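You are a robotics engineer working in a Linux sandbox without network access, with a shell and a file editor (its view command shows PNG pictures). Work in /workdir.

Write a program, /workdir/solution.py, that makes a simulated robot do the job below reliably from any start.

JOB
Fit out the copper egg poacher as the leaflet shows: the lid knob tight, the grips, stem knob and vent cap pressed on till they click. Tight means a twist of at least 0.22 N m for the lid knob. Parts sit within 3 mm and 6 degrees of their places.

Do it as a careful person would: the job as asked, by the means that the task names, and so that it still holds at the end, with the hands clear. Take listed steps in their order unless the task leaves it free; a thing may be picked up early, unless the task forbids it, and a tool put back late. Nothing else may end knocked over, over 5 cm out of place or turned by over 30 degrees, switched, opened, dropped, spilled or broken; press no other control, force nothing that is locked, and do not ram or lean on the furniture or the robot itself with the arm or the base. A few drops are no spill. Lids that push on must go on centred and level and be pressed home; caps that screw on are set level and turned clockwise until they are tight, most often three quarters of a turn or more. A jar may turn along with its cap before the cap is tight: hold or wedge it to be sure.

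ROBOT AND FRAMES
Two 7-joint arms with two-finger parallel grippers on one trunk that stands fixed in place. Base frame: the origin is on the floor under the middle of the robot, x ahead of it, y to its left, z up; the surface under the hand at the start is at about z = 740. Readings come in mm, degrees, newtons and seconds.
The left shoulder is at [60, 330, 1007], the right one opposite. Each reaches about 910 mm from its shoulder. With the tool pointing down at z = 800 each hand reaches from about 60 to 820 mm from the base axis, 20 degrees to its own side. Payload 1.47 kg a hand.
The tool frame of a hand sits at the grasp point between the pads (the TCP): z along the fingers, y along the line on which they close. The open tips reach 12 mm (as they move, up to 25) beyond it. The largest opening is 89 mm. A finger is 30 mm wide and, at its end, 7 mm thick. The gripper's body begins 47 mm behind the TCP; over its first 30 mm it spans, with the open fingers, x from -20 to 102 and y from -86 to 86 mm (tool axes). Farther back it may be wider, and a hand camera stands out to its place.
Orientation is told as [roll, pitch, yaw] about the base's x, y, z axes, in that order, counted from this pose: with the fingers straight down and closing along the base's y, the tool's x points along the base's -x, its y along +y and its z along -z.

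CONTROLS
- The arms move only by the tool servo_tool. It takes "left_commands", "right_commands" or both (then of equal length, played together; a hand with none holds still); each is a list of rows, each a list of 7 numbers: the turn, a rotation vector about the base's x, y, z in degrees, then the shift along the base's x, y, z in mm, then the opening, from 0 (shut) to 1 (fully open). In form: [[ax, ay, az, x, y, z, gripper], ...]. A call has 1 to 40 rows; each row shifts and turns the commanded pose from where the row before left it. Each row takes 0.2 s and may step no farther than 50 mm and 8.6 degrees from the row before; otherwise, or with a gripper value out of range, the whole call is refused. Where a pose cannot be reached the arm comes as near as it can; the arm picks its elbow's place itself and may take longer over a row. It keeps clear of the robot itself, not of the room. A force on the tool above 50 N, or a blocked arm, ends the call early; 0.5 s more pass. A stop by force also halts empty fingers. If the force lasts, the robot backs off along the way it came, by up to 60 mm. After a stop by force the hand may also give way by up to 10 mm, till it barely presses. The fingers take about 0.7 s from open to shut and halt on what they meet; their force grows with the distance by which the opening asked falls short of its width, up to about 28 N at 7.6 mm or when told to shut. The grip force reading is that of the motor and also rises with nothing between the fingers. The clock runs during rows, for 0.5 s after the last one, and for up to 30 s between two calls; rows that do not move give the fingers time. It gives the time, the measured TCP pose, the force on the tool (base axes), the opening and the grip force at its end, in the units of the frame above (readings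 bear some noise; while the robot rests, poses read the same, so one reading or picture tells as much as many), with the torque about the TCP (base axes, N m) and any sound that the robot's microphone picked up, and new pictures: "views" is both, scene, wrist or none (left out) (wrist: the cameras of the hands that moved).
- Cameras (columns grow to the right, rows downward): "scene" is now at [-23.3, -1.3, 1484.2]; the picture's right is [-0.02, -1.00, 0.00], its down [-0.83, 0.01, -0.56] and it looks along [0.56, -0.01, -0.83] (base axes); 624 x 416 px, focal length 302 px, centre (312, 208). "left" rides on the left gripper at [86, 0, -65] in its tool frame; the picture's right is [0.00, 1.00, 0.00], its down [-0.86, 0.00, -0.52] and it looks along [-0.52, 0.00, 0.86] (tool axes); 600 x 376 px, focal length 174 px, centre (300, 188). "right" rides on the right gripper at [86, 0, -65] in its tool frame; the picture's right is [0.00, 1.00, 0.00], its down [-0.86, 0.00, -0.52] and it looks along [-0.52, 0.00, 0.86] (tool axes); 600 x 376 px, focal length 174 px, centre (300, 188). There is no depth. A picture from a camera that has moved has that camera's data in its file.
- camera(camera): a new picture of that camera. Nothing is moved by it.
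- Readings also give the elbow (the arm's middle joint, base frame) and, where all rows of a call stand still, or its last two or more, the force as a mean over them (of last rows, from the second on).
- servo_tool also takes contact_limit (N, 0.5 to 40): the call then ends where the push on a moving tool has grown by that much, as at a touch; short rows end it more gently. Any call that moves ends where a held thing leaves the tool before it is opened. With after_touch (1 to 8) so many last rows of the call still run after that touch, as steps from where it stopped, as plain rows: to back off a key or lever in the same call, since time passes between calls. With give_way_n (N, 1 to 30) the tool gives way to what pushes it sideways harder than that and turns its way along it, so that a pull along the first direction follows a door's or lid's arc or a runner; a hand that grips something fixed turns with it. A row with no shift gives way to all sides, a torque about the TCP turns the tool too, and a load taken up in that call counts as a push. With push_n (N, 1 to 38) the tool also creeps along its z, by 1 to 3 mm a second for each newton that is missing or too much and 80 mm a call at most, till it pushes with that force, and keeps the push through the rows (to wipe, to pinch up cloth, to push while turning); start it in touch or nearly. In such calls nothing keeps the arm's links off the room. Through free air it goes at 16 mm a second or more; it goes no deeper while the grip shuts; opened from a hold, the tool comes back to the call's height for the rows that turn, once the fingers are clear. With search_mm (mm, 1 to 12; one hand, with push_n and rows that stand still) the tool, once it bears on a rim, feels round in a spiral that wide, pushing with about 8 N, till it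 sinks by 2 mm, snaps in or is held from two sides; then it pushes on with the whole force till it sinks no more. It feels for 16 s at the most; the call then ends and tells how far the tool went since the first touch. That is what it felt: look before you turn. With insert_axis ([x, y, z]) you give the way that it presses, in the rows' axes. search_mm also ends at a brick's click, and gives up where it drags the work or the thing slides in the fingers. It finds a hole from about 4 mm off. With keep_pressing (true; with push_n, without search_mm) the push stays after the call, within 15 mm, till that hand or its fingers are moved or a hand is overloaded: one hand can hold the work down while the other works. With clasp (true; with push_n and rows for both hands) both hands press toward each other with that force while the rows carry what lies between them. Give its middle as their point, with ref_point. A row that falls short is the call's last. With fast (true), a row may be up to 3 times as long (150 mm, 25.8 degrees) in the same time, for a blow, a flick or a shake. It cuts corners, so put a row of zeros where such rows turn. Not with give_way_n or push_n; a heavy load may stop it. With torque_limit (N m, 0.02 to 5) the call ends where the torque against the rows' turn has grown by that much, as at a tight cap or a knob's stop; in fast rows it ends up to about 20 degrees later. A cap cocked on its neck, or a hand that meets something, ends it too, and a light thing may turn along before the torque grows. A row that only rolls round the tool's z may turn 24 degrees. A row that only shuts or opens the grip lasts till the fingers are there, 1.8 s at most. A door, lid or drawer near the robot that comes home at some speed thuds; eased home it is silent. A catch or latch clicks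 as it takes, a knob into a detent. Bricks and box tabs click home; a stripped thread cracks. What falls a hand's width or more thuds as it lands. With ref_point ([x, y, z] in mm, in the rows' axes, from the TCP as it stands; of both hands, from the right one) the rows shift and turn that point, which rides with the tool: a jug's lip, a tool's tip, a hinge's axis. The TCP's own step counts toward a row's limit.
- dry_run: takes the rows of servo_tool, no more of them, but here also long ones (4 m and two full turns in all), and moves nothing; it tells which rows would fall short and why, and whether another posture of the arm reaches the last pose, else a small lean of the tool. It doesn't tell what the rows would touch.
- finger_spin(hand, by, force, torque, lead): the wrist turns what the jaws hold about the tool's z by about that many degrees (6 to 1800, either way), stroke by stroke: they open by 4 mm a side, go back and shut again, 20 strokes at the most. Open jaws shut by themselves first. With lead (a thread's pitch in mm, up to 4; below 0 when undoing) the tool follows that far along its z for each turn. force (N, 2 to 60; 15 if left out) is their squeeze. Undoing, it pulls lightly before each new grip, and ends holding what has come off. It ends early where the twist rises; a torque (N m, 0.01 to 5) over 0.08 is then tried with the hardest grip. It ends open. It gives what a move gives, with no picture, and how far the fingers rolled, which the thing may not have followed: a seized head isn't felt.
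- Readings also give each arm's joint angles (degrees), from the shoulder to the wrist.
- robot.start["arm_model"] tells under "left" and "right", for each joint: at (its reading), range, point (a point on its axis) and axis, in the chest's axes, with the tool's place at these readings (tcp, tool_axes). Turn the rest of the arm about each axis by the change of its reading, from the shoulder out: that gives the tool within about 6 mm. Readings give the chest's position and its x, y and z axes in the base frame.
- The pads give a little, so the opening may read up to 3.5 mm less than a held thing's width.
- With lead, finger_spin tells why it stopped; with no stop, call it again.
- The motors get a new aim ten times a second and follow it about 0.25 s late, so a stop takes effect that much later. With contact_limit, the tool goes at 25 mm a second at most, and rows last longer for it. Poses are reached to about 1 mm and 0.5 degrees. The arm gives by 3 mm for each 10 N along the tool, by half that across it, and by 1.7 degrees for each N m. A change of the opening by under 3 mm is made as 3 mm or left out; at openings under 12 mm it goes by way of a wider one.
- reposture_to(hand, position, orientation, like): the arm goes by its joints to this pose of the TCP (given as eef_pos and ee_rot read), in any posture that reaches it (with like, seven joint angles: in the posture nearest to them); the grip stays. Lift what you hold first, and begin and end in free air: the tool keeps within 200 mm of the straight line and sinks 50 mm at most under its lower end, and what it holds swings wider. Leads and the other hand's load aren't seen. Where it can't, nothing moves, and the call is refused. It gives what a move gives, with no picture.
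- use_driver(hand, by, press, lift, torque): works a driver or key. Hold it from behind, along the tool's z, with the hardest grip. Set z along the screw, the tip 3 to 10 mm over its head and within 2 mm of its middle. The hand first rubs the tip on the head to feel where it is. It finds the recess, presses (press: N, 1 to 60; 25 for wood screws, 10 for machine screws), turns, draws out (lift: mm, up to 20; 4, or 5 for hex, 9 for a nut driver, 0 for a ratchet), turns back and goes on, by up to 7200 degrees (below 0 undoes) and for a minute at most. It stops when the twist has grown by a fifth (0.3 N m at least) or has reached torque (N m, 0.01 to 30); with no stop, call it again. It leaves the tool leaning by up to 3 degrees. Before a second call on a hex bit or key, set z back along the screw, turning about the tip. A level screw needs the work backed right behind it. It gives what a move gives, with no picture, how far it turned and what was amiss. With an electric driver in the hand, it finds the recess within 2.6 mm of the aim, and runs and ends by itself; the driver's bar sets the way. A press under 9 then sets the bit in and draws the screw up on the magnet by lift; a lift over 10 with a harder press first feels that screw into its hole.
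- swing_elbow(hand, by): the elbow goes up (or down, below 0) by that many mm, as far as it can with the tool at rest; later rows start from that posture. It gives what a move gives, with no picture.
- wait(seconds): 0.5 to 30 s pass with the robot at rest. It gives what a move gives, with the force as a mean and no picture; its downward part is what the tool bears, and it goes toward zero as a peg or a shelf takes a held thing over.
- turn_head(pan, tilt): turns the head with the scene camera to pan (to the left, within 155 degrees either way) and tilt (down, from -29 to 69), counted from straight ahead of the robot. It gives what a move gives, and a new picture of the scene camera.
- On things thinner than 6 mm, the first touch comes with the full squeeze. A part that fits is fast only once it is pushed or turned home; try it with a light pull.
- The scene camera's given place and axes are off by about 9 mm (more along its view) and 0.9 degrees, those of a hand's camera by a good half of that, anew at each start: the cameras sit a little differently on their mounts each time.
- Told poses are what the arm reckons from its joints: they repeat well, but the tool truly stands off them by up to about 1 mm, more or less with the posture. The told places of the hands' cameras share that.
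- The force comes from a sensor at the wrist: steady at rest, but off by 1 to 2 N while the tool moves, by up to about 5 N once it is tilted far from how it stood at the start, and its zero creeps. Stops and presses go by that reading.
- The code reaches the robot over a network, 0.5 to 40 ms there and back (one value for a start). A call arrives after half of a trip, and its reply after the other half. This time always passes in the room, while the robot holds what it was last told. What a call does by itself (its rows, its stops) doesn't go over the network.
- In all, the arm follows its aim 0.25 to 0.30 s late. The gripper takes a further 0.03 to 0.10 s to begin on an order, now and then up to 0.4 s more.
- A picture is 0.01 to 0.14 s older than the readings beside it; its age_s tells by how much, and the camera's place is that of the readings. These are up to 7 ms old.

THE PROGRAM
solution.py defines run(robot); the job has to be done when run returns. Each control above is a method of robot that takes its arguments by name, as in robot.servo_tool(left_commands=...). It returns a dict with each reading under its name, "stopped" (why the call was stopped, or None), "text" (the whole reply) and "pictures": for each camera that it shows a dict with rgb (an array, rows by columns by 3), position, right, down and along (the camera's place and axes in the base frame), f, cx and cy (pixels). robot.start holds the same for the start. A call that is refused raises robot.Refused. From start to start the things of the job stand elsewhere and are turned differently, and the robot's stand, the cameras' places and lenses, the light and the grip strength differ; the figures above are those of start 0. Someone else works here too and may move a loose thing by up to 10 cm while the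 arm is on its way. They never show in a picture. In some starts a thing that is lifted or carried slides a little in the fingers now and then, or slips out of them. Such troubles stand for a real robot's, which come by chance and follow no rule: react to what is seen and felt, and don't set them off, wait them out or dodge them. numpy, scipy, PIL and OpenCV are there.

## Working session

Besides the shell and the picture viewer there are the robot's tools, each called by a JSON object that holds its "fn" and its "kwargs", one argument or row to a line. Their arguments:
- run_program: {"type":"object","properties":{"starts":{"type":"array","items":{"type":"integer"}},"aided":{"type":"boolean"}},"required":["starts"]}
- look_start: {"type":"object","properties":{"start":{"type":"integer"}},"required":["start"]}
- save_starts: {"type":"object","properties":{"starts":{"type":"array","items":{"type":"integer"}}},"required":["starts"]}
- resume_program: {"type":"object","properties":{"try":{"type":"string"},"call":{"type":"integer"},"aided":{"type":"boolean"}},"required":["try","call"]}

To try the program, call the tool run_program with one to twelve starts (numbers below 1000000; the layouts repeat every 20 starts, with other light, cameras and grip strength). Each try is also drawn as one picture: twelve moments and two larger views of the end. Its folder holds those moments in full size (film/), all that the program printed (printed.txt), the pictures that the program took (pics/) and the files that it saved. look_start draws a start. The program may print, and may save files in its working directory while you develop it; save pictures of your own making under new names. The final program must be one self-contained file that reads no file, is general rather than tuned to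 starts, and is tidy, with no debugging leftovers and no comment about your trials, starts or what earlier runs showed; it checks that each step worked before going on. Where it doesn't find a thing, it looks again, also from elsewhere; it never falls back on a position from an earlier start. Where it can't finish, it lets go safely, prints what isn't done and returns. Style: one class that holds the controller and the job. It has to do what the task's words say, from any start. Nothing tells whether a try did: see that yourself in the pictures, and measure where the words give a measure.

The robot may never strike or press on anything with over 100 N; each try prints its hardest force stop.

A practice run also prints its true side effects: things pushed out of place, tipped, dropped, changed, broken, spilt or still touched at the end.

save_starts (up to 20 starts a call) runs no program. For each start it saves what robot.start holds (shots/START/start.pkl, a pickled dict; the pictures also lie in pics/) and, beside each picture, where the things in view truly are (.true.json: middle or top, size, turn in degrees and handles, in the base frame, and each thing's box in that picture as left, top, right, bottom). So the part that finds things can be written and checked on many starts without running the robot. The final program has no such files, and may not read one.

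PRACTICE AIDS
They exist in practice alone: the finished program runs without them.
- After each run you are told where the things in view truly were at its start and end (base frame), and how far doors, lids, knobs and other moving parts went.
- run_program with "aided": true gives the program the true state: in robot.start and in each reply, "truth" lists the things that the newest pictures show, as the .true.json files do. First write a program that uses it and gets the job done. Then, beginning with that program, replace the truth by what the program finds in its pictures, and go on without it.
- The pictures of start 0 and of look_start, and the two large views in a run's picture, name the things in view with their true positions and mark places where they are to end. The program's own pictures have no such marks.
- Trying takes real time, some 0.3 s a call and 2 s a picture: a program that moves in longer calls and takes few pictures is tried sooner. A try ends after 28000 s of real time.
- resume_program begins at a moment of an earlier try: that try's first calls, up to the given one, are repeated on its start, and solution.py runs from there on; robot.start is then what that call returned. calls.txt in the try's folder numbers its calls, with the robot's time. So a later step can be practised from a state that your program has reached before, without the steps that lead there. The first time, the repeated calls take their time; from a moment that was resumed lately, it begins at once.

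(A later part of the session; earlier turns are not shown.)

```bash
cd /workdir; cat src/20_vision.py src/30_survey.py
```

```text
    # ------------------------------------------------------------------ pictures

    def snap(self, camera):
        return self.develop(camera, self.robot.camera(camera=camera)["pictures"][camera])

    def develop(self, camera, picture):
        """A picture with its camera, its colours against the table's, and the part that the hand hides."""
        left, _, right = np.linalg.svd([picture["right"], picture["down"], picture["along"]])
        view = Record(camera=camera, rgb=picture["rgb"].astype(np.float32), f=picture["f"], axes=left @ right,
                      origin=np.array(picture["position"], float),
                      centre=np.array([picture["cx"], picture["cy"]]) - 0.5)
        view.open = np.ones(view.rgb.shape[:2], np.uint8)
        if camera in SIDES:
            self.mask_hand(view)
        logs = np.log(cv2.GaussianBlur(view.rgb, (0, 0), 0.7) + 8)
        pixels, seen = self.pixels(view, box(range(150, 900, 10), range(-600, 600, 10), [TABLE]))
        samples = logs[tuple(pixels[seen].round().astype(int).T[::-1])]
        bluish = samples[(samples[:, 2] - samples[:, 0] > 0.13) & (samples[:, 2] - samples[:, 1] > 0.05)]
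        if len(bluish) >= 60 or camera not in self.table_colour:
            self.table_colour[camera] = np.median(np.c_[bluish[:, ::2] - bluish[:, 1:2], bluish[:, 1]], 0)
        red, blue, light = (logs[..., 0] - logs[..., 1], logs[..., 2] - logs[..., 1], logs[..., 1])
        red, blue, light = (values - float(usual) for values, usual in zip((red, blue, light), self.table_colour[camera]))
        warm = red - blue
        vivid = ramp(warm, 0.6, 0.9)
        hue = np.degrees(np.arctan2(-blue - 0.1, red - 0.1))
        grey = ramp(warm, 0.08, 0.24) * (1 - vivid)
        view.colours = {
            "light": light,
            "table": 1 - ramp(np.maximum(np.abs(warm + 0.03) - 0.03, np.abs(red + blue)), 0.1, 0.22),
            "grey": grey,
            "cream": ramp(-blue, 0.08, 0.33) * (1 - vivid),
            "black": np.maximum(0.5 * grey, ramp(light, -0.4, -1.1)) * ramp(warm, 0.7, 0.45),
            "steel": 1 - vivid,
            "white": ramp(warm, 0.08, 0.24) * ramp(light, 0.0, 0.35),
            "blue": ramp(-warm, 0.15, 0.5),
            "red": vivid * ramp(hue, 30, 18),
            "copper": vivid * ramp(hue, 15, 27) * ramp(hue, 66, 56),
            "yellow": vivid * ramp(hue, 52, 64),
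        }
        return view

    def mask_hand(self, view):
        hand = view.camera
        half, tip = self.width(hand) / 2, fingertip(self.width(hand))
        pieces = [piece * [1, side, 1] for side in (-1, 1) for piece in (
            box((-15, 15), (half, half + 13), (tip, tip - 38)),
            np.vstack([box((-18, 18), (half - 2, half + 22), [tip - 34]), box((-22, 22), (5, half + 44), [-50])]))]
        if self.held[hand] is not None:
            pieces.append(self.held[hand].outline)
        margin = 3 if self.mounts[hand].any() else 18
        for piece in pieces:
            hull = cv2.convexHull(self.project(view, self.tcp(hand) + piece @ self.axes(hand).T).astype(np.int32))
            cv2.fillConvexPoly(view.open, hull, 0)
            cv2.polylines(view.open, [hull], True, 0, 2 * margin)

    def lens(self, view, change=()):
        """Where a camera truly is and how it is turned, given how it sits on its mount and a change of that."""
        mount = self.mounts[view.camera] + np.pad(change, (0, 6 - len(change)))
        return view.origin + mount[:3] @ view.axes, cv2.Rodrigues(np.radians(mount[3:]))[0] @ view.axes

    def project(self, view, points, change=()):
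        origin, axes = self.lens(view, change)
        local = (points - origin) @ axes.T
        return view.centre + view.f * local[..., :2] / np.maximum(local[..., 2:], 1.0)

    def under(self, view, pixels):
        """The points of the table's plane that these pixels show."""
        origin, axes = self.lens(view)
        rays = (pixels - view.centre) / view.f @ axes[:2] + axes[2]
        return origin + rays * (TABLE - origin[2]) / np.minimum(rays[..., 2:], -0.1)

    def pixels(self, view, points):
        """Where points fall in a picture, and which of them it shows, at not too flat an angle."""
        pixels, rays = self.project(view, points), view.origin - points
        return pixels, self.shown(view.open, pixels) & (rays[..., 2] > 0.48 * np.linalg.norm(rays, axis=-1))

    @staticmethod
    def shown(mask, pixels):
        corner = np.array(mask.shape[::-1]) - 4
        columns, rows = np.moveaxis(np.clip(pixels, 0, corner).astype(int), -1, 0)
        return np.all((pixels > 3) & (pixels < corner), -1) & (mask[rows, columns] > 0)

    @staticmethod
    def sample(image, pixels):
        return map_coordinates(image, [pixels[..., 1], pixels[..., 0]], order=1, mode="nearest")

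    # --------------------------------------------------------------- model fitting

    def trace(self, view, shape, pose, others=()):
        """Points round a shape's outline in a picture: in its own frame, in pixels, and their normals."""
        corners = self.project(view, placed(shape.points, pose))
        hull = cv2.convexHull(corners.astype(np.float32), returnPoints=False)[:, 0]
        sides = corners[np.roll(hull, -1)] - corners[hull]
        lengths = np.maximum(np.linalg.norm(sides, axis=1), 1e-9)
        along = np.linspace(0, lengths.sum(), int(np.clip(lengths.sum() / 1.5, 16, 240)), endpoint=False)
        side = np.searchsorted(np.cumsum(lengths), along, side="right")
        share = ((along - np.cumsum(lengths)[side]) / lengths[side] + 1)[:, None]
        points = shape.points[hull[side]] * (1 - share) + shape.points[np.roll(hull, -1)[side]] * share
        pixels, keep = self.pixels(view, placed(points, pose))
        normals = (sides / lengths[:, None])[side] @ [[0, -1], [1, 0]]
        for other in others:
            if other is not shape and other.colour == shape.colour and not (other.hole or shape.hole):
                cover = cv2.convexHull(self.project(view, placed(other.points, pose)).astype(np.float32))[:, 0]
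                outward = (np.roll(cover, -1, 0) - cover) @ [[0, -1], [1, 0]]
                outward /= np.maximum(np.linalg.norm(outward, axis=1), 1e-9)[:, None]
                keep &= (pixels @ outward.T - (cover * outward).sum(1)).max(1) > 1.0
        return points[keep], pixels[keep], normals[keep] * (-1 if shape.hole else 1)

    def match(self, view, shapes, pose, window):
        """Pairs the outlines of a thing with the nearest edges in a picture."""
        offsets = np.arange(-window - 3, window + 3.01, 0.25)
        pairs, sought = [(np.zeros((0, 3)), np.zeros((0, 2)), np.zeros((0, 2)))], 0
        for shape in shapes:
            points, pixels, normals = self.trace(view, shape, pose, shapes)
            if not len(points):
                continue
            across = pixels[:, None] + offsets[:, None] * normals[:, None]
            profile = np.stack([self.sample(view.rgb[..., c], across) for c in range(3)], -1)
            slope = 4 * gaussian_filter1d(profile, 2.5, axis=1, order=1)
            each = np.arange(len(points))
            if shape.colour is None:
                steep = np.linalg.norm(slope, axis=-1) * (np.abs(offsets) <= window)
                good = steep.max(1) > 3
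            else:
                fall = -4 * gaussian_filter1d(self.sample(view.colours[shape.colour], across), 3, axis=1, order=1)
                border = 12 + fall[:, 12:-12].argmax(1)
                good = fall[each, border] > 0.12
                contrast = profile[each, border + 8] - profile[each, border - 5]
                steep = np.maximum(np.einsum("ijc,ic->ij", slope, contrast), 0)
                steep[np.abs(offsets - offsets[border][:, None]) > 2] = 0
            peak = np.clip(steep.argmax(1), 1, len(offsets) - 2)
            before, top, after = (steep[each, peak + k] for k in (-1, 0, 1))
            good &= (before > 0) & (after > 0)
            offset = offsets[peak] + 0.125 * (before - after) / np.minimum(before - 2 * top + after, -1e-6)
            pairs.append((points[good], normals[good], (pixels + offset[:, None] * normals)[good]))
            sought += len(points)
        points, normals, edges = (np.vstack(column) for column in zip(*pairs))
        return Record(view=view, points=points, normals=normals, edges=edges, sought=sought)

    def misfit(self, match, pose, change=()):
        return ((self.project(match.view, placed(match.points, pose), change) - match.edges) * match.normals).sum(1)

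    def fit(self, views, shapes, pose, windows=(4, 2, 1.5), free=(1, 1, 0, 1), align=False):
        """Moves a thing's model onto its edges; gives the pose and the share of the outline that bears it out.

        With align, pictures from opposite sides are also brought to agree, by a shift of the camera on its mount.
        """
        pose, size = np.array(pose, float), len(pose)
        free = np.r_[np.pad(free, (0, size - len(free))), [align and len(views) > 1] * 3].astype(float)
        origins, score = [view.origin for view in views], 0.0
        for window in windows:
            matches = [self.match(view, shapes, pose, window) for view in views]
            if sum(len(match.points) for match in matches) < 8:
                score = 0.0
                break
            change, left = best_change(
                lambda change: np.concatenate([self.misfit(match, pose + (free * change)[:size], (free * change)[size:])
                                               for match in matches]),
                [0.05, 0.05, 0.15] + [0.05] * (size - 3) + [0.5, 0.5, 1.0], 0.2 * window)
            pose = pose + (free * change)[:size]
            for view in views:
                view.origin = view.origin + (free * change)[size:] @ view.axes
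            score = np.sum(np.abs(left) < 0.8) / max(sum(match.sought for match in matches), 16)
        if score < 0.4 or np.linalg.norm(views[0].origin - origins[0]) > 7:
            for view, origin in zip(views, origins):
                view.origin = origin
            return pose, min(score, 0.4)
        return pose, score

    def find_turn(self, views, what, pose):
        """Tries all turns of a thing for the one at which its signs stand out best."""
        colour, strong, weak = what.signs
        yaws = np.arange(0.0, what.period, 3.0)
        points = np.array([placed(np.vstack([strong, weak]), np.r_[pose[:3], yaw]) for yaw in yaws])
        evidence = np.zeros(len(yaws))
        for view in views:
            pixels, seen = self.pixels(view, points)
            values = self.sample(view.colours[colour], pixels) * seen
            means = [values[:, part].sum(1) / np.maximum(seen[:, part].sum(1), 1)
                     for part in (slice(len(strong)), slice(len(strong), None))]
            evidence += (means[0] - means[1]) * seen.mean(1) ** 2
        return np.r_[pose[:3], yaws[evidence.argmax()]]

    def find_tab(self, views, pose):
        """Tries all turns of a cup for the one at which the edges of its tab show best, be they light or dark."""
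        poses = pose + np.arange(0, 360, 1.5)[:, None] * np.eye(len(pose))[3]
        points, evidence = np.array([placed(TAB_EDGES, each) for each in poses]), 0.0
        for view in views:
            down, right = np.gradient(cv2.GaussianBlur(view.colours["light"], (0, 0), 0.6))
            steps = (right + 1j * down) ** 2 / (right ** 2 + down ** 2 + 0.03 ** 2) * view.open
            pixels = self.project(view, points)
            spans = (pixels[..., -1, :] - pixels[..., 0, :]) @ [1, -1j]
            along = self.sample(steps, pixels[..., 1:-1, :]).mean(-1) * spans ** 2 / (np.abs(spans) + 1e-6)
            evidence -= along.real @ [1, 1, 1, 1, 0.5, 0.5]
        return poses[gaussian_filter1d(evidence, 1, mode="wrap").argmax()]

    def locate(self, views, what, pose, lift=False, align=False):
        """The pose of a thing that lies about there, turned any way."""
        windows = (9, 4, 2, 1.5) if what.spot[2] > 50 else (5, 3, 2, 1.5)
        if what.body:
            pose, score = self.fit(views, what.body, pose, windows[:2], (1, 1, lift, 0), align)
            if score < 0.25:
                return pose, score
            windows = windows[1:]
        if what.period:
            pose = self.find_turn(views, what, pose)
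        return self.fit(views, what.body + what.marks, pose, windows, (1, 1, lift, what.period > 0), align)

    # ----------------------------------------------------------------- detection

    def on_table(self, points, inset=0.0):
        offset = points[..., :2] - self.table.centre
        return np.all(np.abs(offset @ self.table.axes.T) < self.table.half - inset, -1)

    @staticmethod
    def overlap(thing, place):
        posts = posts_of(thing)
        return bool(np.any(np.hypot(*(posts[:, :2] - place[:2]).T) < posts[:, 3] + 4))

    def spots(self, view, what, level):
        """Places where a patch of a thing's colour and size stands alone against the table."""
        height, *radii = what.spot
        cell = radii[-1] / 7
        reach = np.abs(self.table.axes.T) @ self.table.half + radii[-1]
        low, high = self.table.centre - reach, self.table.centre + reach
        if view.camera in SIDES:
            span = 1.3 * (view.origin[2] - TABLE) + 60
            low, high = np.maximum(low, view.origin[:2] - span), np.minimum(high, view.origin[:2] + span)
        columns, rows = (np.arange(a, max(b, a + 20 * cell), cell) for a, b in zip(low, high))
        origin, axes = self.lens(view)
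        lens = np.array([[view.f, 0, view.centre[0]], [0, view.f, view.centre[1]], [0, 0, 1]])
        plane = np.c_[[cell, 0, 0], [0, cell, 0], np.r_[low, level + height] - origin]
        plan = cv2.warpPerspective(view.colours[what.colour] * view.open, lens @ axes @ plane,
                                   (len(columns), len(rows)), flags=cv2.INTER_LINEAR | cv2.WARP_INVERSE_MAP)
        distance = cell * np.hypot(*np.mgrid[-7:8, -7:8])
        inner, outer = ((distance >= a) & (distance <= b) for a, b in (radii[:2], radii[2:]))
        score = cv2.GaussianBlur(cv2.filter2D(plan, -1, inner / inner.sum() - outer / outer.sum()), (0, 0), 0.7)
        peaks = np.argwhere((score > 0.3) & (score == cv2.dilate(score, np.ones((7, 7), np.uint8))))
        found = []
        for row, column in sorted(peaks.tolist(), key=lambda peak: -score[peak[0], peak[1]]):
            place = np.array([columns[column], rows[row], level, 0.0])
            pixels, seen = self.pixels(view, placed(rings((radii[2], height), (radii[3], height), count=24), place))
            if (self.on_table(place, 5) and seen.mean() > 0.55 and (place[:3] - origin) @ axes[2] > 0
                    and self.sample(view.colours["table"], pixels[seen]).mean() > 0.35):
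                found.append(place)
        return found[:what.count + 5]

    def detect(self, view, kinds=KINDS, known=(), level=TABLE):
        """Sightings of the things that a picture shows, other than the known ones."""
        found = []
        for what in kinds:
            for spot in self.spots(view, what, level):
                if any(self.overlap(other, spot) for other in (*known, *(f for f in found if f.score > 0.75))):
                    continue
                inside = self.project(view, placed(rings((what.spot[2] * 0.8, what.spot[0]), count=24), spot))
                darker, lighter = np.percentile(self.sample(view.colours["light"], inside), [25, 75])
                if what.colour == "black" and darker > -0.35 or what is CUP and lighter < -0.5:
                    continue
                pose, score = self.locate([view], what, spot, lift=True)
                if score > 0.55 and apart(pose, spot) < what.spot[2] + 8 and abs(pose[2] - level) < 30:
                    eye, middle = self.lens(view)[0], pose[:3] + what.spot[0] * UP
                    ray = (middle - eye) / (middle - eye)[2]
                    found.append(Record(kind=what, score=score, view=view, apparent=pose,
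                                        pose=pose + np.r_[ray * (level - pose[2]), 0]))
        return self.sift(sorted(found, key=lambda seen: -seen.score - seen.kind.spot[2] / 400))

    def sift(self, candidates, known=()):
        """Leaves out each thing that would share its room with a known or an earlier one."""
        kept = []
        for thing in candidates:
            if not any(self.overlap(other, thing.pose) or self.overlap(thing, other.pose) for other in (*known, *kept)):
                kept.append(thing)
        return kept

    def gather(self, sightings, known=()):
        """Makes things of the sightings that agree, the best attested first."""
        things = []
        for seen in sorted(sightings, key=lambda seen: -seen.score):
            same = [thing for thing in things if thing.kind is seen.kind and apart(thing.pose, seen.pose) < 36]
            if not same:
                same = [loose_thing(seen.kind, seen.pose.copy())]
                things += same
            thing = min(same, key=lambda thing: apart(thing.pose, seen.pose))
            thing.sightings.append(seen)
            thing.pose[:2] = np.mean([seen.pose[:2] for seen in thing.sightings], 0)
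        things.sort(key=lambda thing: -sum((seen.score - 0.4) ** 2 for seen in thing.sightings))
        return self.sift(things, known)

    def find_table(self, view):
        """The table's top, as the rectangle round the largest patch of its colour."""
        patch = cv2.morphologyEx(((view.colours["table"] > 0.5) & (view.colours["light"] > -0.6)).astype(np.uint8),
                                 cv2.MORPH_OPEN, np.ones((7, 7), np.uint8))
        contour = max(cv2.findContours(patch, cv2.RETR_EXTERNAL, cv2.CHAIN_APPROX_SIMPLE)[0], key=cv2.contourArea)
        centre, size, angle = cv2.minAreaRect(self.under(view, contour[:, 0])[:, :2].astype(np.float32))
        self.table = Record(centre=np.array(centre), half=np.array(size) / 2,
                            axes=np.array([heading(angle)[:2], heading(angle + 90)[:2]]))

    def find_leaflet(self, view):
        """The middle of the leaflet's foot, and the way that it leans."""
        shares = np.linspace(0, 1, 10, endpoint=False)[:, None, None]
        border = (SHEET + shares * (np.roll(SHEET, -1, 0) - SHEET)).reshape(-1, 3) - SHEET.mean(0)
        white = cv2.GaussianBlur(view.colours["white"], (0, 0), 2)
        feet = box(range(350, 1150, 14), range(-500, 500, 16), [TABLE])
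        feet = feet[self.on_table(feet)]
        tries = []
        for yaw in range(-40, 41, 5):
            inner, outer = (self.project(view, feet[:, None] + placed(SHEET.mean(0) + scale * border, [0, 0, 0, yaw]))
                            for scale in (0.92, 1.1))
            score = (self.sample(white, inner) - self.sample(white, outer)).mean(1)
            tries.append((score.max(), yaw, score.argmax()))
        score, yaw, foot = max(tries)
        if score > 0.3:
            self.leaflet, _ = self.fit([view], [outline("white", SHEET)], np.r_[feet[foot], yaw], (6, 4, 2))

    def calibrate(self, camera, things, things_move):
        """Finds how a camera sits on its mount, from the things that its pictures show."""
        places = np.array([thing.pose * [1, 1, 1, 0] for thing in things])
        sightings = [(k, thing.kind.body or thing.kind.marks, seen)
                     for k, thing in enumerate(things) for seen in thing.sightings]
        poses = [seen.apparent for _, _, seen in sightings]

        def moved(change):
            shifts = things_move * np.pad(change[6:].reshape(-1, 2), ((0, 0), (0, 2)))
            return [places[k] + shifts[k] + [0, 0, 0, seen.apparent[3]] for k, _, seen in sightings], shifts

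        for scale in (2.0, 0.6, 0.3, 0.3):
            matches = [self.match(seen.view, shapes, pose, 1.5 if scale > 1 else 2.5)
                       for (_, shapes, seen), pose in zip(sightings, poses)]
            change, left = best_change(
                lambda change: np.concatenate([self.misfit(match, pose, change[:6])
                                               for match, pose in zip(matches, moved(change)[0])]),
                [0.1] * 3 + [1.0] * 3 + [0.02] * 2 * len(things), scale)
            poses, shifts = moved(change)
            self.mounts[camera], places = self.mounts[camera] + change[:6], places + shifts
        return np.median(np.abs(left))

    # ---------------------------------------------------------------- the layout

    def loose(self, what=None):
        """The parts that lie about."""
        return [thing for thing in self.things if thing.base is None and thing.kind is not PAN
                and (what is None or thing.kind is what)]

    def fitted(self, what):
        return [thing for thing in self.things if thing.kind is what and (thing.base is not None or what is PAN)]

    def assembly(self):
        return without(self.things, *self.loose())

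    def anchor(self):
        """What shows best where the poacher stands: its lid once that is on, else the pan."""
        return next(iter(self.fitted(LID) + self.fitted(PAN)), None)

    def borne_by(self, thing):
        return [part for part in self.things if part.base is thing]

    def outlines(self, thing):
        """The outlines of a thing that show; parts that are fitted off its middle take the place of what they hide."""
        parts = [part for part in self.borne_by(thing) if part.place[:2].any()]
        return ([shape for shape in thing.shapes if all(apart(shape.points.mean(0), part.local) > 15 for part in parts)]
                + [outline(shape.colour, placed(shape.points, part.local), shape.hole)
                   for part in parts for shape in part.shapes])

    def forget(self, thing, near):
        """Strikes a part off the layout; it is to be looked for near a place or a pose."""
        self.things = without(self.things, thing)
        self.lost.append(loss_of(thing.kind, near))

    @staticmethod
    def unfit(part):
        """Marks a part that rests in the poacher as one to be taken out."""
        part.base, part.pose = None, np.pad(part.pose, (0, 2))

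    def relocate(self, thing, pose):
        """Notes a thing's new pose; what is fitted to it goes along."""
        thing.pose = pose
        for part in self.borne_by(thing):
            self.relocate(part, within(pose, part.local))

    def relocate_poacher(self, pose):
        """Notes the anchor's new pose for the whole poacher."""
        anchor, pan = self.anchor(), self.fitted(PAN)[0]
        if anchor is pan:
            pose = np.r_[pose[:3], pan.pose[3] + wrap(pose[3] - pan.pose[3], 180)]
        self.relocate(pan, within(pose, relative(anchor.pose, pan.pose)))

    def in_sight(self, views, thing):
        """The views that show a thing from near by."""
        points = placed(rings((thing.kind.spot[2], thing.kind.spot[0]), count=12), thing.pose)
        return [view for view in views if self.pixels(view, points)[1].mean() > 0.7
                and apart(view.origin, thing.pose) < 1.2 * (view.origin[2] - TABLE) + 40]

    def review(self, views):
        """Brings the layout up to date with some pictures; gives the things that aren't where they were."""
        anchor = self.anchor()
        on_table = [thing for thing in self.loose() if standing(thing) and not raised(thing.pose)]
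        missed, confirmed = [], []
        for thing in on_table + [anchor] * (anchor is not None):
            showing = self.in_sight(views, thing)
            if showing:
                pose, score = self.fit(showing, self.outlines(thing), thing.pose)
                (confirmed if score > 0.45 else missed).append(thing)
                if score > 0.45 and len(showing) > 1 and thing is not anchor:
                    thing.pose = pose
        if not without([anchor], *missed):
            level = anchor.pose[2]
            for new in self.gather([seen for view in views for seen in self.detect(view, [anchor.kind], level=level)]):
                pose, score = self.locate([seen.view for seen in new.sightings], anchor.kind, new.pose)
                if score > 0.5:
                    self.relocate_poacher(pose)
                    break
        known = without(self.things, *without(missed, anchor))
        kinds = without(KINDS, *(loss.kind for loss in self.lost))
        for new in self.gather([seen for view in views for seen in self.detect(view, kinds, known)], known):
            new.pose, score = self.locate([seen.view for seen in new.sightings], new.kind, new.pose)
            if score < (0.5 if len(new.sightings) > 1 else 0.7):
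                continue
            if sum(thing.kind is new.kind for thing in self.things) == new.kind.count:
                doubtful = without([thing for thing in on_table if thing.kind is new.kind], *confirmed)
                if not doubtful or len(new.sightings) == 1 and len(without(doubtful, *missed)) == len(doubtful):
                    continue
                gone = min(doubtful, key=lambda thing: apart(thing.pose, new.pose) + 200 * len(without([thing], *missed)))
                self.things, on_table = without(self.things, gone), without(on_table, gone)
            new.sightings = []
            self.things.append(new)
            confirmed.append(new)
        return missed

    def tour(self, hand, middle):
        """Pictures of a hand's half of the table and of its middle, from all sides."""
        side, shoulder, views = SIDES[hand], self.arms[hand].point[0], []
        for offset, height, turns in (((-70, 290 * side), 1000, (-135, -45, 45, 135)), ((-30, 0), 930, (120, 0, -120))):
            azimuth = bearing(middle + offset - shoulder[:2])
            place = shoulder + np.clip(apart(middle + offset, shoulder), 300, 640) * heading(azimuth)
            for turn in turns:
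                self.travel(hand, np.r_[place[:2], height], azimuth + 180 + side * turn)
                views.append(self.snap(hand))
        return views

    def survey(self):
        """Looks over the whole table with all cameras, and calibrates those that aren't yet."""
        for hand in SIDES:
            self.park(hand)
        scene = self.snap("scene")
        self.find_table(scene)
        self.find_leaflet(scene)
        sightings = self.detect(scene)
        middle = next((seen.pose[:2] for seen in sightings if seen.kind is PAN), self.table.centre - [80, 0])
        for hand in SIDES:
            self.set_opening(hand, FULL_OPEN)
            views = self.tour(hand, middle)
            self.park(hand)
            if not self.mounts[hand].any():
                things = self.gather([seen for view in views for seen in self.detect(view) if seen.score > 0.65])
                things = [thing for thing in things if len(thing.sightings) > 1]
                if not things:
                    raise RuntimeError(f"the {hand} hand's camera shows nothing of the poacher")
                self.calibrate(hand, things, things_move=True)
            self.things = without(self.things, *without(self.review(views), self.anchor()))
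        if not self.mounts["scene"].any():
            for thing in self.things:
                thing.sightings = [seen for seen in sightings if seen.kind is thing.kind and seen.score > 0.65
                                   and apart(seen.pose, thing.pose) < 50][:1]
            self.calibrate("scene", [thing for thing in self.things if thing.sightings], things_move=False)
            self.find_table(scene)
            self.find_leaflet(scene)

    def stands(self, hand, target, last_yaw):
        """Sets of poses from which a hand's camera looks at a point from near by, the nearest sets first."""
        shoulder = self.arms[hand].point[0]
        for aside, above in itertools.product((0, 40, 80), range(75, 200, 20)):
            stands = []
            for turn in range(0, 360, 30):
                yaw, reach = last_yaw + turn, apart(target, shoulder)
                reach = np.clip(reach + np.clip((NEAREST + FARTHEST) / 2 - reach, -aside, aside), NEAREST, FARTHEST)
                place = np.r_[(shoulder + reach * heading(bearing(target - shoulder)))[:2], target[2] + above]
                ray = (target - place + 86 * heading(yaw)) / (above + 65)
                joints = self.posture(hand, place, yaw, roll_limit=170)
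                if (joints is not None and -0.05 < ray @ heading(yaw) < 0.8 and abs(ray @ heading(yaw + 90)) < 0.8
                        and self.clearance(hand, joints) > 14):
                    stands.append(Record(place=place, yaw=yaw, ray=ray, roll=joints[6], detour=abs(wrap(turn)),
                                         cost=above / 400 + aside / 150))
            yield stands
            if len(stands) > 8:
                return

    def look(self, hand, target, last_yaw=0.0, count=2):
        """Pictures of a point from sides as far apart as can be."""
        def merit(chosen):
            spread = min(np.linalg.norm(a.ray - b.ray) for a, b in itertools.combinations(chosen, 2))
            return spread - chosen[0].cost - min(stand.detour for stand in chosen) / 600

        choices = [chosen for stands in self.stands(hand, target, last_yaw)
                   for chosen in itertools.combinations(stands, min(count, max(len(stands), 2)))]
        if not choices:
            raise RuntimeError(f"the {hand} hand can't get a look at {np.round(target)}")
        chosen = sorted(max(choices, key=merit), key=lambda stand: stand.roll)
        views = []
        for stand in chosen[::1 if chosen[0].detour > chosen[-1].detour else -1]:
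            self.travel(hand, stand.place, stand.yaw)
            views.append(self.snap(hand))
        return views
```

```bash
cd /workdir; tail -n 16 src/00_head.py; sed -n 1,60p src/10_motion.py; cat src/35_hunt.py
```

```text
         seated=[outline(None, rings((24.6, 2), at=hole, count=48)) for hole in HOLES]),
    step(STEM_KNOB, RACK, [(0, 0, 16, 0)], hold(19.5, 2.3), [pinch(19.5, 6.8, 4.5)], 9, 1.1, "press"),
    step(CUP, RACK, [(*hole[:2], -21.4, bearing(hole)) for hole in HOLES], hold(14, 29, turn=0, out=18),
         [pinch(55.5, 25.2, 0), pinch(14, 35, 6, across=1, out=25)], 48, 0,
         seated=[outline(None, rings((28.1, 25.6))), outline(None, rings((21.7, 25.6)), hole=True)]),
    step(LID, PAN, [(0, 0, 60, 0), (0, 0, 60, 180)], hold(14, 25), [pinch(14, 30.5, 5)], 14, 0,
         seated=LID.body[1:] + LID.marks),
    step(COLLAR, LID, [(0, 0, 23.8, 0)], hold(41.7, 2), [pinch(41.7, 6.5, 2)], 21, 0),
    step(LID_KNOB, LID, [(0, 0, 33, 0)], hold(33.5, 10), [pinch(33.5, 19, 4)], 11, 3.8, "screw"),
    step(VENT_CAP, LID, [(VENT, 0, 24.3, 0)], hold(14.6, 2), [pinch(14.6, 6.8, 4.5)], 8, 1.2, "press"),
)
STEP_OF = {each.kind.name: each for each in STEPS}
TIGHT, PITCH = 0.29, 1.1
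NEAREST, FARTHEST = 245.0, 685.0


class PoacherJob:
    """The controller of the robot and the job."""

    def __init__(self, robot):
        self.robot = robot
        self.now = robot.start
        self.arms = {hand: self.read_arm(hand) for hand in SIDES}
        self.aim = {hand: self.tcp(hand) for hand in SIDES}
        self.opening = {hand: FULL_OPEN for hand in SIDES}
        self.parking = {hand: self.posture(hand, self.arms[hand].point[0] + [240, 70 * side, 70], 120 * side)
                        for hand, side in SIDES.items()}
        self.mounts = {camera: np.zeros(6) for camera in ("scene", *SIDES)}
        self.things, self.lost, self.suspects = [], [], []
        self.table = self.leaflet = None
        self.chance, self.setbacks, self.refits, self.shaken = np.random.default_rng(0), 0, 0, False
        self.table_colour = {}
        self.held = {hand: None for hand in SIDES}

    # ------------------------------------------------------------------ readings

    def tcp(self, hand):
        return np.array(self.now[hand + "_eef_pos"], float)

    def yaw(self, hand):
        return self.now[hand + "_ee_rot"][2]

    def axes(self, hand):
        return Rotation.from_euler("xyz", self.now[hand + "_ee_rot"], degrees=True).as_matrix() @ FINGERS_DOWN

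    def stance(self, hand):
        """The place that a hand is told to be at, its yaw and its lean."""
        pitch, slope, yaw = Rotation.from_matrix(self.axes(hand) @ FINGERS_DOWN).as_euler("yxz", degrees=True)
        return np.r_[self.aim[hand], yaw, round(pitch), round(slope)]

    def width(self, hand):
        return self.now[hand + "_grip_width"]

    def push(self, hand):
        return self.now[hand + "_wrist_force"][2]

    def twist(self, hand):
        return self.now[hand + "_torque"][2]

    def joints(self, hand):
        return np.array(self.now[hand + "_joint angles"], float)

    # ---------------------------------------------------------------- kinematics

    def read_arm(self, hand):
        model = self.robot.start["arm_model"][hand]
        chest = np.array(self.robot.start["chest position"])
        axis = np.array(model["axis"])
        axis /= np.linalg.norm(axis, axis=1)[:, None]
        return Record(at=np.array(model["at"]), axis=axis, point=np.array(model["point"]) + chest,
                      cross=np.array([np.cross(np.eye(3), a) for a in axis]), range=np.array(model["range"]),
                      tcp=np.array(model["tcp"]) + chest, tool=np.array(model["tool_axes"]).T)

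    def forward(self, hand, joints):
        """The TCP, the tool's axes, and a point and the axis of each joint."""
        arm = self.arms[hand]

    # -------------------------------------------------------------- fallen parts

    def unexplained(self, view, colour):
        """How much of a colour each pixel shows that neither the leaflet nor a known thing accounts for."""
        pixels = np.moveaxis(np.indices(view.open.shape)[::-1], 0, -1)
        mask = view.open * self.on_table(self.under(view, pixels), 6)
        pieces = [placed(shape.points, thing.pose) for thing in self.things for shape in thing.kind.solid
                  if colour in (shape.colour, thing.kind.colour)]
        if self.leaflet is not None:
            pieces.append(placed(SHEET, self.leaflet))
        origin, axes = self.lens(view)
        for piece in pieces:
            if ((piece - origin) @ axes[2]).max() > 20:
                hull = cv2.convexHull(np.clip(self.project(view, piece), -9999, 9999).astype(np.int32))
                cv2.fillConvexPoly(mask, hull, 0)
                cv2.polylines(mask, [hull], True, 0, 3)
        return view.colours[colour] * mask

    def leads(self, views, what):
        """Places on the table or on the poacher where pictures agree on a stray patch of a part's colour."""
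        size, colour = what.spot[2], what.solid[what is LID].colour
        cell = np.clip(size / 2, 4, 12)
        points = box(np.arange(100, 1000, cell), np.arange(-750, 750, cell), TABLE + np.arange(6, size + 14, cell))
        for pan in self.fitted(PAN):
            around = np.arange(-140, 140, cell)
            points = np.vstack([points, pan.pose[:3] + box(around, around, np.arange(6, 110, cell))])
        points = points[self.on_table(points)]
        votes, voters = np.zeros(len(points)), np.full(len(points), 1.5)
        for view in views:
            pixels, seen = self.pixels(view, points)
            blur = 0.45 * size * view.f / (view.origin[2] - TABLE + 20)
            stray = self.unexplained(view, colour)
            patch = (cv2.GaussianBlur(stray - 0.3 * view.colours["table"], (0, 0), blur)
                     - 0.7 * cv2.GaussianBlur(stray, (0, 0), 3 * blur))
            votes[seen] += self.sample(patch, pixels[seen])
            voters += seen
        votes, found = votes / voters - (points[:, 2] - TABLE) / 5000, []
        while len(found) < 4 and votes.max() > 0.01:
            found.append(np.r_[points[votes.argmax()], votes.max()])
            votes[np.linalg.norm(points - found[-1][:3], axis=1) < size + 16] = 0
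        return found

    def edge_evidence(self, view, shapes, centres, turns, blur):
        """How well a picture's edges bear out each of many guesses of a part's middle and axes."""
        origin, axes = self.lens(view)
        blur = max(0.8, blur * view.f / np.linalg.norm(centres[0] - origin))
        middles, turned = ((centres - origin) @ axes.T).astype(np.float32), (axes @ turns).astype(np.float32)
        ways = rings((1, 0), count=16)[:, :2].astype(np.float32)
        slopes, total, length = {}, 0.0, 0.0
        for colour in {"light", *(shape.colour for shape in shapes if shape.colour)}:
            down, right = np.gradient(cv2.GaussianBlur(view.colours[colour].astype(np.float32), (0, 0), blur))
            slopes[colour] = (right + 1j * down) * np.float32(2.5 * blur) * view.open
        steps = slopes["light"] ** 2 / (np.abs(slopes["light"]) ** 2 + 0.08 ** 2)
        for shape in shapes:
            local = turned @ shape.points[::3 if len(shape.points) > 24 else 1].T.astype(np.float32) + middles[..., None]
            corners = view.f * local[:, :2] / np.maximum(local[:, 2:], 1)
            corners = np.take_along_axis(corners[:, 0] + 1j * corners[:, 1], (ways @ corners).argmax(2), 1)
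            sides = np.roll(corners, -1, 1) - corners
            lengths = np.abs(sides) + 1e-6
            against = 1j * sides.conj() / lengths
            for share in (0.2, 0.8):
                pixels = corners + share * sides
                at = tuple(np.clip(part + centre + 0.5, 0, size - 1).astype(int) for part, centre, size
                           in zip((pixels.imag, pixels.real), view.centre[::-1], view.open.shape))
                edge = 0.35 * (steps[at] * against ** 2).real
                if shape.colour:
                    edge += np.clip((slopes[shape.colour][at] * against).real * (1 if shape.hole else -1), -0.2, 0.7)
                total, length = total + (edge * lengths).sum(1), length + lengths.sum(1)
        return total / length

    def guesses(self, views, what, lead):
        """Breeds guesses of how a part lies near a place; gives the best unlike ones, with each view's evidence."""
        chance, pivot, size = np.random.default_rng(0), what.spot[0] * UP, what.spot[2]
        shapes = [outline(shape.colour, shape.points - pivot, shape.hole) for shape in what.solid]
        extremes, flat = np.vstack([shape.points[::3] for shape in shapes]), what in (RACK, LID)
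        others = np.array([UP] + [placed(pivot, thing.pose) for thing in self.things if thing.kind is what])

        def jolts(count, angle):
            return Rotation.from_rotvec(chance.normal(0, math.radians(angle), (count, 3))).as_matrix()

        def twists(count):
            return Rotation.from_rotvec(chance.uniform(0, 2 * math.pi, (count, 1)) * UP).as_matrix()

        count = 16000 if size > 20 else 4000
        centres = lead + chance.normal(0, min(0.35 * size, 16), (count, 3))
        turns = jolts(count, 18 if flat else 120) @ twists(count)
        for quota, spread in zip(np.geomspace(5, 25, 11), np.geomspace(min(0.12 * size, 6), 0.03 * min(size, 25), 11)):
            evidence = np.array([self.edge_evidence(view, shapes, centres, turns, spread) for view in views])
            sunk = TABLE - 1.5 - centres[:, 2] - (turns[:, 2] @ extremes.T).min(1)
            taken = np.linalg.norm(centres[:, None] - others, axis=2).min(1) < 0.8 * size
            order = np.argsort(np.maximum(sunk, 0) / 50 + taken - evidence.mean(0))[:1500]
            ways = (turns[order, :, 2] * (8 if flat else 1.8)).round() @ [1, 50, 2500]
            ranks = np.tril(ways[:, None] == ways).sum(1)
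            found = [(tilted_pose(centres[k] - turns[k] @ pivot, turns[k]), evidence[:, k])
                     for k in order[ranks == 1][:6]]
            best = order[ranks <= quota][:200]
            parents = np.r_[best, np.repeat(best, 8)]
            centres, turns, children = centres[parents], turns[parents], len(parents) - len(best)
            centres[-children:] += chance.normal(0, 0.9 * spread, (children, 3))
            turns[-children:] = jolts(children, 60 * spread / size) @ turns[-children:]
            turns[-children::4] = turns[-children::4] @ twists(children // 4)
        return found

    def settle(self, views, what, pose):
        """Fits a part's model, turned freely, to its edges."""
        axes, pivot = attitude(pose), what.spot[0] * UP
        shapes = [outline(None if what.colour == "grey" else shape.colour, (shape.points - pivot) @ axes.T, shape.hole)
                  for shape in what.solid]
        found, score = self.fit(views, shapes, np.r_[placed(pivot, pose), 0, 0, 0], (2.5, 2, 1.5, 1.5), [1] * 6)
        axes = attitude(found) @ axes
        pose = tilted_pose(found[:3] - axes @ pivot, axes)
        if what is CUP:
            pose = self.find_tab(views, pose)
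        elif what is LID:
            pose[3] = self.find_turn(views, what, pose)[3]
        return pose, score

    def bore_evidence(self, views, what, pose):
        """Above zero where pictures show dark holes in what would be a part's underside, below where they don't."""
        total = 0.0
        for view, bore in itertools.product(views, what.bores):
            ray = view.origin - pose[:3]
            facing = -attitude(pose)[:, 2] @ ray / np.linalg.norm(ray)
            hole, face = (self.project(view, placed(rings((radius, 0), at=bore, count=12), pose)) for radius in (1, 5.5))
            if facing > 0.3 and self.shown(view.open, face).all():
                contrast = np.median(self.sample(view.colours["light"], face)) - self.sample(view.colours["light"], hole).mean()
                total += facing * (min(contrast, 0.5) - 0.15)
        return total

    def identify(self, views, what, lead, expected=UP):
        """The pose of a part that lies any way near a place, and the share of its outline that bears it out.

        Where a part on its side looks alike from both ends, it is taken to point the way that was expected.
        """
        found, pivot = [], what.spot[0] * UP
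        for pose, evidence in self.guesses(views, what, lead):
            showing = [view for view, share in zip(views, evidence) if share >= 0.4 * evidence.max()] or views
            found.append((*self.settle(showing, what, pose), evidence.mean(), showing))
        pose, score, evidence, showing = max(found, key=lambda each: each[1] + 2 * each[2])
        goals = [goal for goal in self.goals(STEP_OF[what.name]) if apart(goal, lead) < what.spot[4]]
        for guess in [np.r_[placed(pivot, pose) - pivot, 0], *goals]:
            level = self.settle(showing, what, np.pad(self.locate(showing, what, guess, lift=True)[0], (0, 2)))
            if level[1] > score + 0.1:
                pose, score = level
        axis = attitude(pose)[:, 2]
        flipped = tilted_pose(placed(what.solid[0].points[:, 2].max() * UP, pose), attitude(pose) * [-1, 1, -1])
        if what.bores and abs(axis[2]) < 0.5 and abs(axis @ expected) > 0.7:
            reverse = axis @ expected < 0
        elif what.bores:
            reverse = self.bore_evidence(showing, what, flipped) > self.bore_evidence(showing, what, pose)
        else:
            reverse = what is COLLAR and axis[2] < 0
        return self.settle(showing, what, flipped)[0] if reverse else pose, score

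    def nearest_hand(self, place):
        """The hand that has a place most nearly in the middle of its reach."""
        return min(SIDES, key=lambda hand: abs(apart(place, self.arms[hand].point[0]) - (NEAREST + FARTHEST) / 2))

    def look_about(self, target, count):
        hand = self.nearest_hand(target)
        self.make_way_for(hand)
        self.set_opening(hand, FULL_OPEN)
        return self.look(hand, target, 50.0 * self.setbacks, count)

    def found_at(self, what, pose):
        """A part that was found; it stands if it is level on the table, or in a place that awaits it."""
        task = STEP_OF[what.name]
        if tilt_of(pose) < 7 and abs(pose[2] - TABLE) < 3.5:
            return loose_thing(what, np.r_[pose[:2], TABLE, pose[3]])
        if tilt_of(pose) < 7 and task is self.undone()[0]:
            for goal in self.goals(task):
                if apart(pose, goal) < 3 and abs(pose[2] - goal[2] - task.rest) < 3.5:
                    return loose_thing(what, np.r_[pose[:2], goal[2] + task.rest, pose[3]])
        return loose_thing(what, pose)

    def follow_up(self, loss, views):
        """Looks closely wherever some pictures suggest that a lost part lies; tells whether it was found."""
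        what, size = loss.kind, loss.kind.spot[2]
        leads, found = self.leads(views, what), []
        if what is RACK:
            leads.insert(sum(lead[3] > 0.08 for lead in leads), self.fitted(PAN)[0].pose[:3] + 55 * UP)
        self.suspects = [np.r_[lead[:2], lead[2] + 0.7 * size, size + 10] for lead in leads]
        for lead in leads:
            try:
                close_views = self.look_about(lead[:3] + 0.7 * size * UP, 6)
            except (RuntimeError, self.robot.Refused) as trouble:
                print(f"while looking for the {what.name}: {trouble}")
                continue
            found.append(self.identify(close_views, what, lead[:3], loss.axis))
            if found[-1][1] > 0.62:
                break
        self.suspects = []
        pose, score = max(found, key=lambda each: each[1], default=(None, 0))
        if score > 0.52:
            self.things.append(self.found_at(what, pose))
        return score > 0.52

    def seek(self, loss):
        """Looks for a part that may lie any way up: round a place, all over the table, and under the rack."""
        what, pan = loss.kind, self.fitted(PAN)[0]
        if sum(thing.kind is what for thing in self.things) == what.count:
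            return
        if loss.near is not None and self.follow_up(loss, self.look_about(np.r_[loss.near[:2], TABLE + 90], 4)):
            return
        near = pan.pose if loss.near is None else loss.near
        for hand in sorted(SIDES, key=lambda hand: apart(near, self.arms[hand].point[0])):
            self.make_way_for(hand)
            self.set_opening(hand, FULL_OPEN)
            if self.follow_up(loss, self.tour(hand, pan.pose[:2])):
                return
        if what is not STEM_KNOB or not self.fitted(RACK):
            raise RuntimeError(f"the {what.name} is nowhere to be seen")
        self.unfit(self.fitted(RACK)[0])
        self.lost.append(loss_of(what, pan.pose))
```

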